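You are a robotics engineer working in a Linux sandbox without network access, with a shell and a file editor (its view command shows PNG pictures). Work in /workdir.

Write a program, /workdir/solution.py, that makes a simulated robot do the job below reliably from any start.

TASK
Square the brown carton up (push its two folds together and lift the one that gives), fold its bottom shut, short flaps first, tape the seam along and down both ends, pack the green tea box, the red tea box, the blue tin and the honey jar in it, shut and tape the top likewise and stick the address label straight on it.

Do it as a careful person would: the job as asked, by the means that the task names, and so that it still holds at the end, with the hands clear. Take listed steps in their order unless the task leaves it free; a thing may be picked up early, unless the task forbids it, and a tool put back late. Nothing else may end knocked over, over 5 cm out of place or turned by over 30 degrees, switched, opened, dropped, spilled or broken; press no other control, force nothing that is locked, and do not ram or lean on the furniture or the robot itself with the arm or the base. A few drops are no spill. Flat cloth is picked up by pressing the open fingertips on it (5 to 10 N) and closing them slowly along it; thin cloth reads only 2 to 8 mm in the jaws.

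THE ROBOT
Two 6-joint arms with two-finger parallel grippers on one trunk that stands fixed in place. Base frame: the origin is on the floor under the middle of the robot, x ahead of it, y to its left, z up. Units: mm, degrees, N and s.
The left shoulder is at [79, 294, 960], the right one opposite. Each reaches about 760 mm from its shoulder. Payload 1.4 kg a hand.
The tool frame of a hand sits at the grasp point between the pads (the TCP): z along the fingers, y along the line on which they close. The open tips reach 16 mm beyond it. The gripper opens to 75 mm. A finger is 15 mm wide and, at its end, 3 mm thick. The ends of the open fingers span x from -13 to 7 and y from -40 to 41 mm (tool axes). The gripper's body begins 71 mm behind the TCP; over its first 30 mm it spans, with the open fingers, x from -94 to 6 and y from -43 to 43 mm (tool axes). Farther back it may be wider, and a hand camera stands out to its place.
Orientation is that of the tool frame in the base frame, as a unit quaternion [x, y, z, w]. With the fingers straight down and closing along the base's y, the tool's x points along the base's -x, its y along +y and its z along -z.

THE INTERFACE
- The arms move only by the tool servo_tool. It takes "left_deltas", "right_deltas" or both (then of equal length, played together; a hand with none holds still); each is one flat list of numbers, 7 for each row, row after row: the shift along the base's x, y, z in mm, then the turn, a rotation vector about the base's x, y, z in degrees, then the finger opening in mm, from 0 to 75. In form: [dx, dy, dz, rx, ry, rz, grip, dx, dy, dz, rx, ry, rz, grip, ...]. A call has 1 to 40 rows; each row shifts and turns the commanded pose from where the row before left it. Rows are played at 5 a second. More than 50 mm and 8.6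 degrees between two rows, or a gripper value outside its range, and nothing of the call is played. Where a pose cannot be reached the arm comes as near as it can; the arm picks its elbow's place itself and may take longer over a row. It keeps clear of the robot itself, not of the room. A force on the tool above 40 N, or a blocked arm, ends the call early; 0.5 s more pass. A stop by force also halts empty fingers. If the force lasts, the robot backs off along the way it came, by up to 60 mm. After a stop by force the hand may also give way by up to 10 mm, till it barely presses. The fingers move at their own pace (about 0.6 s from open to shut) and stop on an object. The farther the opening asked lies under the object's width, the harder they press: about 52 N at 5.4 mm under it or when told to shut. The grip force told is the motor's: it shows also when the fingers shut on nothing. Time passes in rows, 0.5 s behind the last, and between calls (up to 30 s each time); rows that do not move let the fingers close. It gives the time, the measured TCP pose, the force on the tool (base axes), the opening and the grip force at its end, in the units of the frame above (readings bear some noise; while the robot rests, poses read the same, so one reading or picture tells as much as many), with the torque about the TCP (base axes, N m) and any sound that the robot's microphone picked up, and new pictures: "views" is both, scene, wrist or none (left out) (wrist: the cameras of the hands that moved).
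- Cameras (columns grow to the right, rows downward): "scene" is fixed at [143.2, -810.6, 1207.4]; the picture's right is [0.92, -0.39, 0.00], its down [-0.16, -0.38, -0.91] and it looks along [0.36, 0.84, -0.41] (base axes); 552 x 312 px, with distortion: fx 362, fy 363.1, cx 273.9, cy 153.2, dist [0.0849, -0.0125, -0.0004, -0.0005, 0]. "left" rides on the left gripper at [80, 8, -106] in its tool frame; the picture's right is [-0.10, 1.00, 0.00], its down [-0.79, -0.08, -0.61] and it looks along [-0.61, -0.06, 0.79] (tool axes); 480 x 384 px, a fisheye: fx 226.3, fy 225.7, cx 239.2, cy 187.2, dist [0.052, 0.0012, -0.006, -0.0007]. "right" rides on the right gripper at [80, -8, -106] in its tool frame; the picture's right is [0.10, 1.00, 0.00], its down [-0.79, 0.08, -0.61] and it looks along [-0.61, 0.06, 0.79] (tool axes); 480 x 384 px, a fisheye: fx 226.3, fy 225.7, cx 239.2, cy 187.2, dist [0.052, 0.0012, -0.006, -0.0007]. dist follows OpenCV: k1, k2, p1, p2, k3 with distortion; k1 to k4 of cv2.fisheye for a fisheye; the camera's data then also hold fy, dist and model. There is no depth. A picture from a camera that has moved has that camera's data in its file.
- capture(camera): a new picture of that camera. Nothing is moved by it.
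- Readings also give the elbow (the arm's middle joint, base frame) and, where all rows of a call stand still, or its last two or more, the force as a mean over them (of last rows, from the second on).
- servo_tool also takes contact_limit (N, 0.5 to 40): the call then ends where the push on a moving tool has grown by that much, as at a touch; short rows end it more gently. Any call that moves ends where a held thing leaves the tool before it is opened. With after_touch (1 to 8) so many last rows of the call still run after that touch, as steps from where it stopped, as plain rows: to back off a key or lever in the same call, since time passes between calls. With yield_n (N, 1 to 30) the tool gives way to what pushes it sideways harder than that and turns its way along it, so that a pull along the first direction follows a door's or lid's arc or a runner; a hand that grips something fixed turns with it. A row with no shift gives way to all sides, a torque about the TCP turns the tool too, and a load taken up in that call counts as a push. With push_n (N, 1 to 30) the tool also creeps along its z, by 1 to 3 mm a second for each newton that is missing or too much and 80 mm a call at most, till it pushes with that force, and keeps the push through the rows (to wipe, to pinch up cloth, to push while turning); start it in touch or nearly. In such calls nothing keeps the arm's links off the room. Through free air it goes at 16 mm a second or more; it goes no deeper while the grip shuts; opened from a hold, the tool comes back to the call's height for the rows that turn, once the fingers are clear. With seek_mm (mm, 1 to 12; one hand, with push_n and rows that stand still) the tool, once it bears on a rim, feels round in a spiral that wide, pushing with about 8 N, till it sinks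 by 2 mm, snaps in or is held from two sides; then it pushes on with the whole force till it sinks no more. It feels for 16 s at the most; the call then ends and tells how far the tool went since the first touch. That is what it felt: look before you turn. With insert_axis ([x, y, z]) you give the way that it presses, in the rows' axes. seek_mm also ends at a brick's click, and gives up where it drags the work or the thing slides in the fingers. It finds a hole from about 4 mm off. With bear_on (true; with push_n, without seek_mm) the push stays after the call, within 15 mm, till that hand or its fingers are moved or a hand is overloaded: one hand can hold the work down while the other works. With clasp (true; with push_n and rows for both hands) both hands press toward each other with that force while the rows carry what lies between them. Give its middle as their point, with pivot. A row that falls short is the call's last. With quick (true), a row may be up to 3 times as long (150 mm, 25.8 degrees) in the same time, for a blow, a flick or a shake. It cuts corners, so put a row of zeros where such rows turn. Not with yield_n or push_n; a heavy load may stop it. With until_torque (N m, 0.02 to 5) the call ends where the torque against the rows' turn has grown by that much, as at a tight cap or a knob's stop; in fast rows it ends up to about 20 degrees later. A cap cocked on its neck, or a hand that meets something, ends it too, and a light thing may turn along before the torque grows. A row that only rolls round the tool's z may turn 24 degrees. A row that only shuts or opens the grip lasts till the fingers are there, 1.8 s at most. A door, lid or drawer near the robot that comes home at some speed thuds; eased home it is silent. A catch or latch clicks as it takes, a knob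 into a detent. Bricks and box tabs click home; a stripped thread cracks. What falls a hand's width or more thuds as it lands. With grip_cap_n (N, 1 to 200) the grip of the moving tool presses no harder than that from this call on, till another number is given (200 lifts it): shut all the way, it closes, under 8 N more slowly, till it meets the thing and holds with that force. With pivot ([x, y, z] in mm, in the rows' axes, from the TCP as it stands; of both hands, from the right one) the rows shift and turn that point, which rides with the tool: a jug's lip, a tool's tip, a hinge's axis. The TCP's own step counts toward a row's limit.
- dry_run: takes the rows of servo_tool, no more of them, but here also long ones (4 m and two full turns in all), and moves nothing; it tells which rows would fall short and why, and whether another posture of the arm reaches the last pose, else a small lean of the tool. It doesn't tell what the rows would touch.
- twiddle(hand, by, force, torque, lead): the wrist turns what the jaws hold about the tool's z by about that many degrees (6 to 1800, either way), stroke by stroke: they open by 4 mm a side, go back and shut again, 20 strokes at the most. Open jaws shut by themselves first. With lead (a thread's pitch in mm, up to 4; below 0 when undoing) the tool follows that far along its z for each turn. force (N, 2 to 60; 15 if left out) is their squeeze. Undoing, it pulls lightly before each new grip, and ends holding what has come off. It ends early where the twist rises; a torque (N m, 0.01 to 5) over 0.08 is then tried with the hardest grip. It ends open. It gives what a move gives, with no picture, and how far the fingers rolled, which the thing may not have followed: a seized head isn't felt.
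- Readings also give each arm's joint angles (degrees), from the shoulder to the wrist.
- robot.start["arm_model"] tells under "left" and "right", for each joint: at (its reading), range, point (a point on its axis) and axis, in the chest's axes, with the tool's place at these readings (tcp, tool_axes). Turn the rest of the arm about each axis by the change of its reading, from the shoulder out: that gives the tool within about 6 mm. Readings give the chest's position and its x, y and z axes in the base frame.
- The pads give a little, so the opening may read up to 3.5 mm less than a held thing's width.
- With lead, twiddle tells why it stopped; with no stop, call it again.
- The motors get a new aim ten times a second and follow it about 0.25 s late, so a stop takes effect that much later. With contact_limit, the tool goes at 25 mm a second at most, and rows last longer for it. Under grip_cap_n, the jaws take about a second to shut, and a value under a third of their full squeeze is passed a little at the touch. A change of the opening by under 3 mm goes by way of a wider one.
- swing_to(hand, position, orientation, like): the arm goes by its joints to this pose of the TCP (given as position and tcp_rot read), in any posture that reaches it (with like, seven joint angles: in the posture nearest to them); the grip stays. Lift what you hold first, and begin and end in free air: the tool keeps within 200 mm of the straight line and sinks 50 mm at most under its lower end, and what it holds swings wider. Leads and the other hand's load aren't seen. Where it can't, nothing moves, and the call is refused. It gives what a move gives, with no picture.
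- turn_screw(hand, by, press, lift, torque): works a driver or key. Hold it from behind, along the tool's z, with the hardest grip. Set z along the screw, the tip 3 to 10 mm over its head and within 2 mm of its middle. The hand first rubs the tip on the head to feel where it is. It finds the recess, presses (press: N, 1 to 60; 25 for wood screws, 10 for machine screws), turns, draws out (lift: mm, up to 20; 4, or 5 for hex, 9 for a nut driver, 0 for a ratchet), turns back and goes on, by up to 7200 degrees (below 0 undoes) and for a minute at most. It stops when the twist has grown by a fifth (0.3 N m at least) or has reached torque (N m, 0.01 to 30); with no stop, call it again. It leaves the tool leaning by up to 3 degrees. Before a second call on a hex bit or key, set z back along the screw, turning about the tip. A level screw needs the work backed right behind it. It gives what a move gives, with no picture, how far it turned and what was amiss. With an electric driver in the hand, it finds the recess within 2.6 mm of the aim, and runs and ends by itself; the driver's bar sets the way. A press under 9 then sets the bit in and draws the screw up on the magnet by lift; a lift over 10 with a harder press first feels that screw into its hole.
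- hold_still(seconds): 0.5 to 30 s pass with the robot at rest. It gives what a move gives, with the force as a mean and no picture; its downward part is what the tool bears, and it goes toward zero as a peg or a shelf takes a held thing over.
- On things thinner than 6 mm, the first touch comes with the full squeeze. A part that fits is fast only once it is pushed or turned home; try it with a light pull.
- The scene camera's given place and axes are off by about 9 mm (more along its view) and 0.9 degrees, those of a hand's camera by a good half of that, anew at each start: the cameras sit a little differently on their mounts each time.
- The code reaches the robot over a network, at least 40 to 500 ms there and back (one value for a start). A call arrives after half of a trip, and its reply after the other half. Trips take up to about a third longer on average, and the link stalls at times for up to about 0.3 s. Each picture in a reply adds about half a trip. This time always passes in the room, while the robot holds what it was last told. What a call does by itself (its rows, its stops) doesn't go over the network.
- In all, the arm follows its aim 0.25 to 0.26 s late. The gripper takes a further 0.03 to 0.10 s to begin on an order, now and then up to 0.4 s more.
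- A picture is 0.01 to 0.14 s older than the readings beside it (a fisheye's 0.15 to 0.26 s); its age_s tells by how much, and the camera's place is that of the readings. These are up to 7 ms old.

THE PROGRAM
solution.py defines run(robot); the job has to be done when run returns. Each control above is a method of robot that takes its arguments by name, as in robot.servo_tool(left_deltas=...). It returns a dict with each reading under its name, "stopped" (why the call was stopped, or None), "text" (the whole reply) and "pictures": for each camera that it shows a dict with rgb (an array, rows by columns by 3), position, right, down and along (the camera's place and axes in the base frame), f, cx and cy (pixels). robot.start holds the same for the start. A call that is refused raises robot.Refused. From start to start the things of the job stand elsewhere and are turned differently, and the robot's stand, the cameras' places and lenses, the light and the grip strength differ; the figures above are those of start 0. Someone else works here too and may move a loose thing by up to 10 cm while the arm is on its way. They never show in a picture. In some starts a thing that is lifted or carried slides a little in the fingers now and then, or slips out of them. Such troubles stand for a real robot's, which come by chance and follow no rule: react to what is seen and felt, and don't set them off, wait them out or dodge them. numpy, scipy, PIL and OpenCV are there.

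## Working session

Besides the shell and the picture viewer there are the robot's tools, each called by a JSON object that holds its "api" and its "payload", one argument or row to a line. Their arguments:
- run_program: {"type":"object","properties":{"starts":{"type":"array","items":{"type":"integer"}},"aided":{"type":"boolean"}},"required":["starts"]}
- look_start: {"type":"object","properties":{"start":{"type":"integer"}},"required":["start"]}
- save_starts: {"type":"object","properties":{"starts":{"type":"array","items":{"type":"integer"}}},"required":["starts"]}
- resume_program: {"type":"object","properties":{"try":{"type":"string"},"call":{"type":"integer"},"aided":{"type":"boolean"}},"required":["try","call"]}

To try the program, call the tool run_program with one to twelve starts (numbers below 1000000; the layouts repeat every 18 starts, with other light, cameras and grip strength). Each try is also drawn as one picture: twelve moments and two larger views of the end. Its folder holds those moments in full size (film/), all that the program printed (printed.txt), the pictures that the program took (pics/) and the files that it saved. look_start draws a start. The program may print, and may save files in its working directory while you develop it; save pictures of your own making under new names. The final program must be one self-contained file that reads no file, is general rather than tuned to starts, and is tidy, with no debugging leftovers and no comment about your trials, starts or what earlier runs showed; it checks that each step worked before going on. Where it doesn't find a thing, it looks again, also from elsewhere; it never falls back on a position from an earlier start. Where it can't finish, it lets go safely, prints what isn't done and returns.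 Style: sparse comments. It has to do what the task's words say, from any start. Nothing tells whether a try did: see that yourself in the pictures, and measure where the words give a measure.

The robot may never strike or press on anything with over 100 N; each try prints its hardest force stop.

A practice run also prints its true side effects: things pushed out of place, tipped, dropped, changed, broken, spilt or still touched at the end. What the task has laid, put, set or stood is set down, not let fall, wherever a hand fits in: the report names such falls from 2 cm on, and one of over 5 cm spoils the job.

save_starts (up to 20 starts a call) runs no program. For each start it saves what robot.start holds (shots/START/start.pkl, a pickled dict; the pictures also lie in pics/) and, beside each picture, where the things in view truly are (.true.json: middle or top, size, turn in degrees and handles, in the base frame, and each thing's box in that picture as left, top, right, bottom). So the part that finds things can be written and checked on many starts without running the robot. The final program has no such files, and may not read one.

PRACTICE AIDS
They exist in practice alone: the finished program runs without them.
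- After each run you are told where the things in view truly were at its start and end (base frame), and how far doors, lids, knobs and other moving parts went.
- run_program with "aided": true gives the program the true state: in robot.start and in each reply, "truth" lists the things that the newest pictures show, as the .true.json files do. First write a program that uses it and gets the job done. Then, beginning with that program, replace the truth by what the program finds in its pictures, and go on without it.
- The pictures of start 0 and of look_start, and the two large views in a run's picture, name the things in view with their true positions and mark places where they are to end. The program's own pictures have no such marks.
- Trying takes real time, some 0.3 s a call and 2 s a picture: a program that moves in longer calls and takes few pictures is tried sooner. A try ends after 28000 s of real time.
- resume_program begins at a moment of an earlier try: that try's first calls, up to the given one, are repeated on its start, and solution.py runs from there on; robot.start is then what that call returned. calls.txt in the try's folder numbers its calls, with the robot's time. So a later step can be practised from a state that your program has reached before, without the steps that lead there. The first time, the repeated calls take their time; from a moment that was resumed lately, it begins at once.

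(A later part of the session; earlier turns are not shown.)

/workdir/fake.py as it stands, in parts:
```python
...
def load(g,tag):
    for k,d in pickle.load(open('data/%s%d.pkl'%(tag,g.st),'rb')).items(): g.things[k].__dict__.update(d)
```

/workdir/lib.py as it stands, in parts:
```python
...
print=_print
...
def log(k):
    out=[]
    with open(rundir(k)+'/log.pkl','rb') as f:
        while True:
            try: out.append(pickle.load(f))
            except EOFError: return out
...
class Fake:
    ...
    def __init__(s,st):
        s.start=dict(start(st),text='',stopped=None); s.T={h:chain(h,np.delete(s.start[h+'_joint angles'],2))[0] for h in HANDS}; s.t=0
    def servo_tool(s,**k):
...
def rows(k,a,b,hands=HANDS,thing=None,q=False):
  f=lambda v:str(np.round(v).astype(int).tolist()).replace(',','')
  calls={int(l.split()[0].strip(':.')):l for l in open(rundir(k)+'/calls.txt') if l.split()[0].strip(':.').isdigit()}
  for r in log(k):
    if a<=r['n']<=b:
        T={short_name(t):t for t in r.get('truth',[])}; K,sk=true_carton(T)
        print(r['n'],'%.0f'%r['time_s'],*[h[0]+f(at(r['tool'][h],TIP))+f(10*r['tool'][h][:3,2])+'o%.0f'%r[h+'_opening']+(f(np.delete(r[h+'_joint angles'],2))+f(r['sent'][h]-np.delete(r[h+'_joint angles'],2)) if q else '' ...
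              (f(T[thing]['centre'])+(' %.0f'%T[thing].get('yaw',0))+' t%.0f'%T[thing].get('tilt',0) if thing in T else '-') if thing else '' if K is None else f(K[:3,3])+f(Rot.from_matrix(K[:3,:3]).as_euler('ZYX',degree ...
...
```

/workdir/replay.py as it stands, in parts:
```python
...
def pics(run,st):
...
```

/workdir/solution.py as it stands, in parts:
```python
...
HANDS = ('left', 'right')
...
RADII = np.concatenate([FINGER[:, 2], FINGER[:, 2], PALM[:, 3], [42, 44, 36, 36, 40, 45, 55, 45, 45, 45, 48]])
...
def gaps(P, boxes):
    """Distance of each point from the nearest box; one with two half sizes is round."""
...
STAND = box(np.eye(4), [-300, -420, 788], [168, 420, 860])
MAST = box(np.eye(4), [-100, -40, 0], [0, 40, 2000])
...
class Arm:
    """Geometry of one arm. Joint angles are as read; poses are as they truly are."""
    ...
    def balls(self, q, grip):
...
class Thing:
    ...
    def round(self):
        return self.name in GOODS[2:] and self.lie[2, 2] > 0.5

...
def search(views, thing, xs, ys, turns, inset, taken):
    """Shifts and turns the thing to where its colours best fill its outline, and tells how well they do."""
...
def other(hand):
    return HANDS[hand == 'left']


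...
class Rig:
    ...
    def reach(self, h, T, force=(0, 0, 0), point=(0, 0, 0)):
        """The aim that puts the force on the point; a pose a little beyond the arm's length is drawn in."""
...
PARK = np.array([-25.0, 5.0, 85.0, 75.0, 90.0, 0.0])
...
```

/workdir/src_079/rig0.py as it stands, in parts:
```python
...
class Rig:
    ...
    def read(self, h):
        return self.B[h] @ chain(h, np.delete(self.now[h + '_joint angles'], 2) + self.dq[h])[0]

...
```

```bash
cd /workdir
cat > t.py <<'E'
from lib import *
a=Arm('left'); a.state=np.zeros(18); b=Arm('right'); b.state=np.zeros(18)
def rep(h,q,qo,grip):
    A,B=(a,b) if h=='left' else (b,a)
    P=A.balls(q,grip); Q=B.balls(qo,75); s=''
    for n,bx in (('stand',STAND),('mast',MAST)):
        d=gaps(P,[bx])-RADII; s+=' %s %d %s %.0f'%(n,d.argmin(),P[d.argmin()].round(),d.min())
    D=np.linalg.norm(P[:,None]-Q,axis=2)-RADII[:,None]-RADII; s+=' other %s %.0f'%(np.unravel_index(D.argmin(),D.shape),D.min())
    D=(np.linalg.norm(P[:,None]-P,axis=2)-RADII[:,None]-RADII)[48,50:]; s+=' cam-own %d %.0f'%(50+D.argmin(),D.min())
    return s
q=np.array([82.7,40.8,123,-59.6,128.6,-69.2]); print(rep('left',q,PARK,32)); P=a.balls(q,32)
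for k in range(41,60): print(k,P[k].round(),RADII[k],(gaps(P,[STAND])-RADII)[k].round(),(gaps(P,[MAST])-RADII)[k].round())
import re
for d in sorted(glob.glob('runs/0[678]*')):
    try: t=open(d+'/out.txt').read()
    except: continue
    m=re.search(r"#(\d+) \[.(left|right) hand out of reach[^\n]*would meet ([^;]*);[^\n]*",t)
    if m:
        r=[r for r in log((int(d[5:8]),int(d.split('start')[1]))) if r['n']==int(m[1])][0]; h=m[2]; Q={k:np.delete(r[k+'_joint angles'],2) for k in HANDS}
        print(d[5:],h,m[3],Q[h].round(),rep(h,Q[h],Q[other(h)],r[h+'_opening']))
E
python3 t.py
```

```text
 stand 35 [ 164. -146.  878.] 4 mast 53 [  91.   59. 1072.] 53 other (15, 59) 93 cam-own 50 71
41 [ 148. -123.  913.] 30.0 23.0 140.0
42 [121. -98. 920.] 32.0 28.0 102.0
43 [ 94. -72. 927.] 34.0 33.0 65.0
44 [ 130. -155.  919.] 16.0 43.0 158.0
45 [167. -81. 907.] 10.0 37.0 162.0
46 [184. -64. 901.] 11.0 33.0 175.0
47 [203. -46. 895.] 12.0 38.0 191.0
48 [226. -28. 888.] 22.0 43.0 204.0
49 [ 112. -103.  986.] 42.0 84.0 86.0
50 [100. -16. 941.] 44.0 37.0 56.0
51 [ 97.   9. 985.] 36.0 89.0 61.0
52 [  94.   34. 1029.] 36.0 133.0 58.0
53 [  91.   59. 1072.] 40.0 172.0 53.0
54 [  88.   84. 1116.] 45.0 211.0 53.0
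55 [  84.  109. 1160.] 55.0 245.0 54.0
56 [  79.  152. 1110.] 45.0 205.0 92.0
57 [  74.  195. 1060.] 45.0 155.0 126.0
58 [  68.  237. 1010.] 45.0 105.0 164.0
59 [ 63. 280. 960.] 48.0 52.0 200.0
061_start21 left the other arm [ 81.  55.  51.  21. 154. -24.]  stand 59 [ 63. 280. 960.] 52 mast 55 [  99.   67. 1111.] 47 other (49, 57) -10 cam-own 50 77
061_start22 left the robot's body [ 74.  46.  84.  38. 105.  -9.]  stand 32 [ 175. -114.  863.] -6 mast 55 [ 117.   99. 1144.] 76 other (49, 59) 77 cam-own 50 108
061_start27 left the robot's body [76. 50. 88. -3. 96. -8.]  stand 32 [ 173. -204.  840.] -9 mast 55 [ 115.   84. 1129.] 68 other (49, 59) 59 cam-own 50 110
066_start30 left the other arm [ 77.  72.  44.  47. 115. -12.]  stand 48 [ 199. -112.  851.] 9 mast 55 [ 120.   36. 1044.] 65 other (49, 48) -1 cam-own 51 104
066_start40 left the robot's body [ 74.  48.  87.  33. 105. -14.]  stand 32 [ 183. -107.  839.] 1 mast 55 [ 121.   93. 1137.] 77 other (49, 59) 84 cam-own 50 107
069_start20 left the robot's body [ 75.  53.  78.  29. 100. -16.]  stand 38 [ 179. -226.  856.] -3 mast 55 [ 121.   76. 1117.] 71 other (49, 59) 60 cam-own 50 108
069_start24 left the robot's body [ 71.  28. 128. -16.  98. -19.]  stand 35 [174. -79. 861.] -7 mast 53 [ 128.  106. 1114.] 104 other (49, 59) 171 cam-own 50 108
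069_start57 left the robot's body [ 70.  16. 143. -56. 106.   2.]  stand 48 [182.  -6. 855.] -8 mast 50 [ 142.   77. 1005.] 102 other (1, 48) 90 cam-own 50 111
069_start58 right the robot's body [-40.  28. 127.  38.  65. -38.]  stand 48 [ 158. -448.  870.] 7 mast 59 [  75. -313.  960.] 235 other (59, 49) 77 cam-own 59 112
072_start92 left the robot's body [ 49.  26. 108.  65.  85. 103.]  stand 0 [173.  64. 841.] 3 mast 55 [ 150.  196. 1196.] 161 other (48, 59) 217 cam-own 50 106
072_start93 left the robot's body [ 69.  34. 145. -76. 123.   0.]  stand 48 [197.  13. 788.] 7 mast 55 [ 119.  145. 1180.] 103 other (31, 59) 204 cam-own 50 108
073_start109 right the robot's body [ 59.   6. 142. -22. 114.  25.]  stand 48 [179. -48. 871.] -6 mast 50 [ 179. -103. 1047.] 146 other (49, 58) 275 cam-own 50 118
```

```bash
cd /workdir && grep -n "bias\|settle" src/*.py | grep -v rig0 | cut -c1-170; cat > t.py <<'E'
from lib import *
B=[]
for p in glob.glob('runs/0[678]*/state*'):
    e=pickle.load(open(p,'rb'))['self']
    if 'bias' in e: B+=[(np.abs(e['bias'][h]),h,p[5:]) for h in HANDS]
A=np.array([b[0] for b in B]); print(len(A)); 
for q in (50,90,99,100): print(q,np.percentile(A,q,axis=0).round(2))
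for b in sorted(B,key=lambda b:-b[0][:3].max())[:8]: print(*b)
E
python3 t.py
cat > t2.py <<'E'
from replay import *
g,get=pics(79,225)
for n in (358,419,443,462): print(n,get(n).q.round(1))
E

```

```text
src/carton.py:188:            self.move(6.0, left=tried[np.argmin(np.maximum(stretch, stance.arm.stretch(q, tried + self.bias['left'] - q)))])
src/carton.py:199:            self.settle(left=aims(edge - 9, level + height))
src/pack.py:40:        self.settle(**{h: above(34.0)})
src/pack.py:61:            self.settle(**{h: stance(frames[1])})
src/pack.py:216:        self.settle(left=nip(laid[1]))
src/rig.py:68:        self.rig.settle(**{self.hand: far if near is None else near})
src/rig.py:80:        self.bias = {h: np.zeros(6) for h in HANDS}
src/rig.py:139:                q = np.clip(row[h] + self.bias[h] + self.drag[h] + arm.give(row[h], arm.weight * Z, arm.centre), LOW, HIGH)
src/rig.py:176:    def settle(self, rounds=2, **goals):
src/rig.py:185:                self.bias[h] = np.clip(self.bias[h] + q - self.q[h], -2.5, 2.5)
src/tape.py:196:        self.settle(right=lifted(T, 36.0))
src/tape.py:197:        self.settle(right=T)
src/tape.py:228:            self.settle(right=lifted(T, 25.0))
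src/tape.py:301:            self.settle(right=start(15.0))
1482
50 [0.1 0.2 0.2 0.3 0.1 0.1]
90 [0.3 0.6 0.8 0.9 0.4 0.4]
99 [0.6 1.2 2.  1.6 0.9 0.8]
100 [0.8 2.1 2.5 2.5 1.1 1.2]
[0.2 2.1 2.5 1.9 0.8 0. ] right 073_start98/state877_s12.pkl
[0.2 1.9 2.5 2.5 0.5 0.7] left 069_start57/state665_s11.pkl
[0.  0.6 2.5 0.9 0.  0.2] left 075_start127/state347_s5.pkl
[0.2 2.  2.5 1.2 0.1 0. ] left 071_start38/state649_s11.pkl
[0.  1.8 2.5 2.3 0.1 0. ] left 069_start32/state611_s11.pkl
[0.4 1.6 2.5 2.3 0.3 0.5] right 073_start119/state813_s14.pkl
[0.  1.8 2.5 0.2 0.2 1. ] left 072_start99/state890_s13.pkl
[0.  1.8 2.5 0.2 0.2 1. ] left 072_start99/state896_s14.pkl
```

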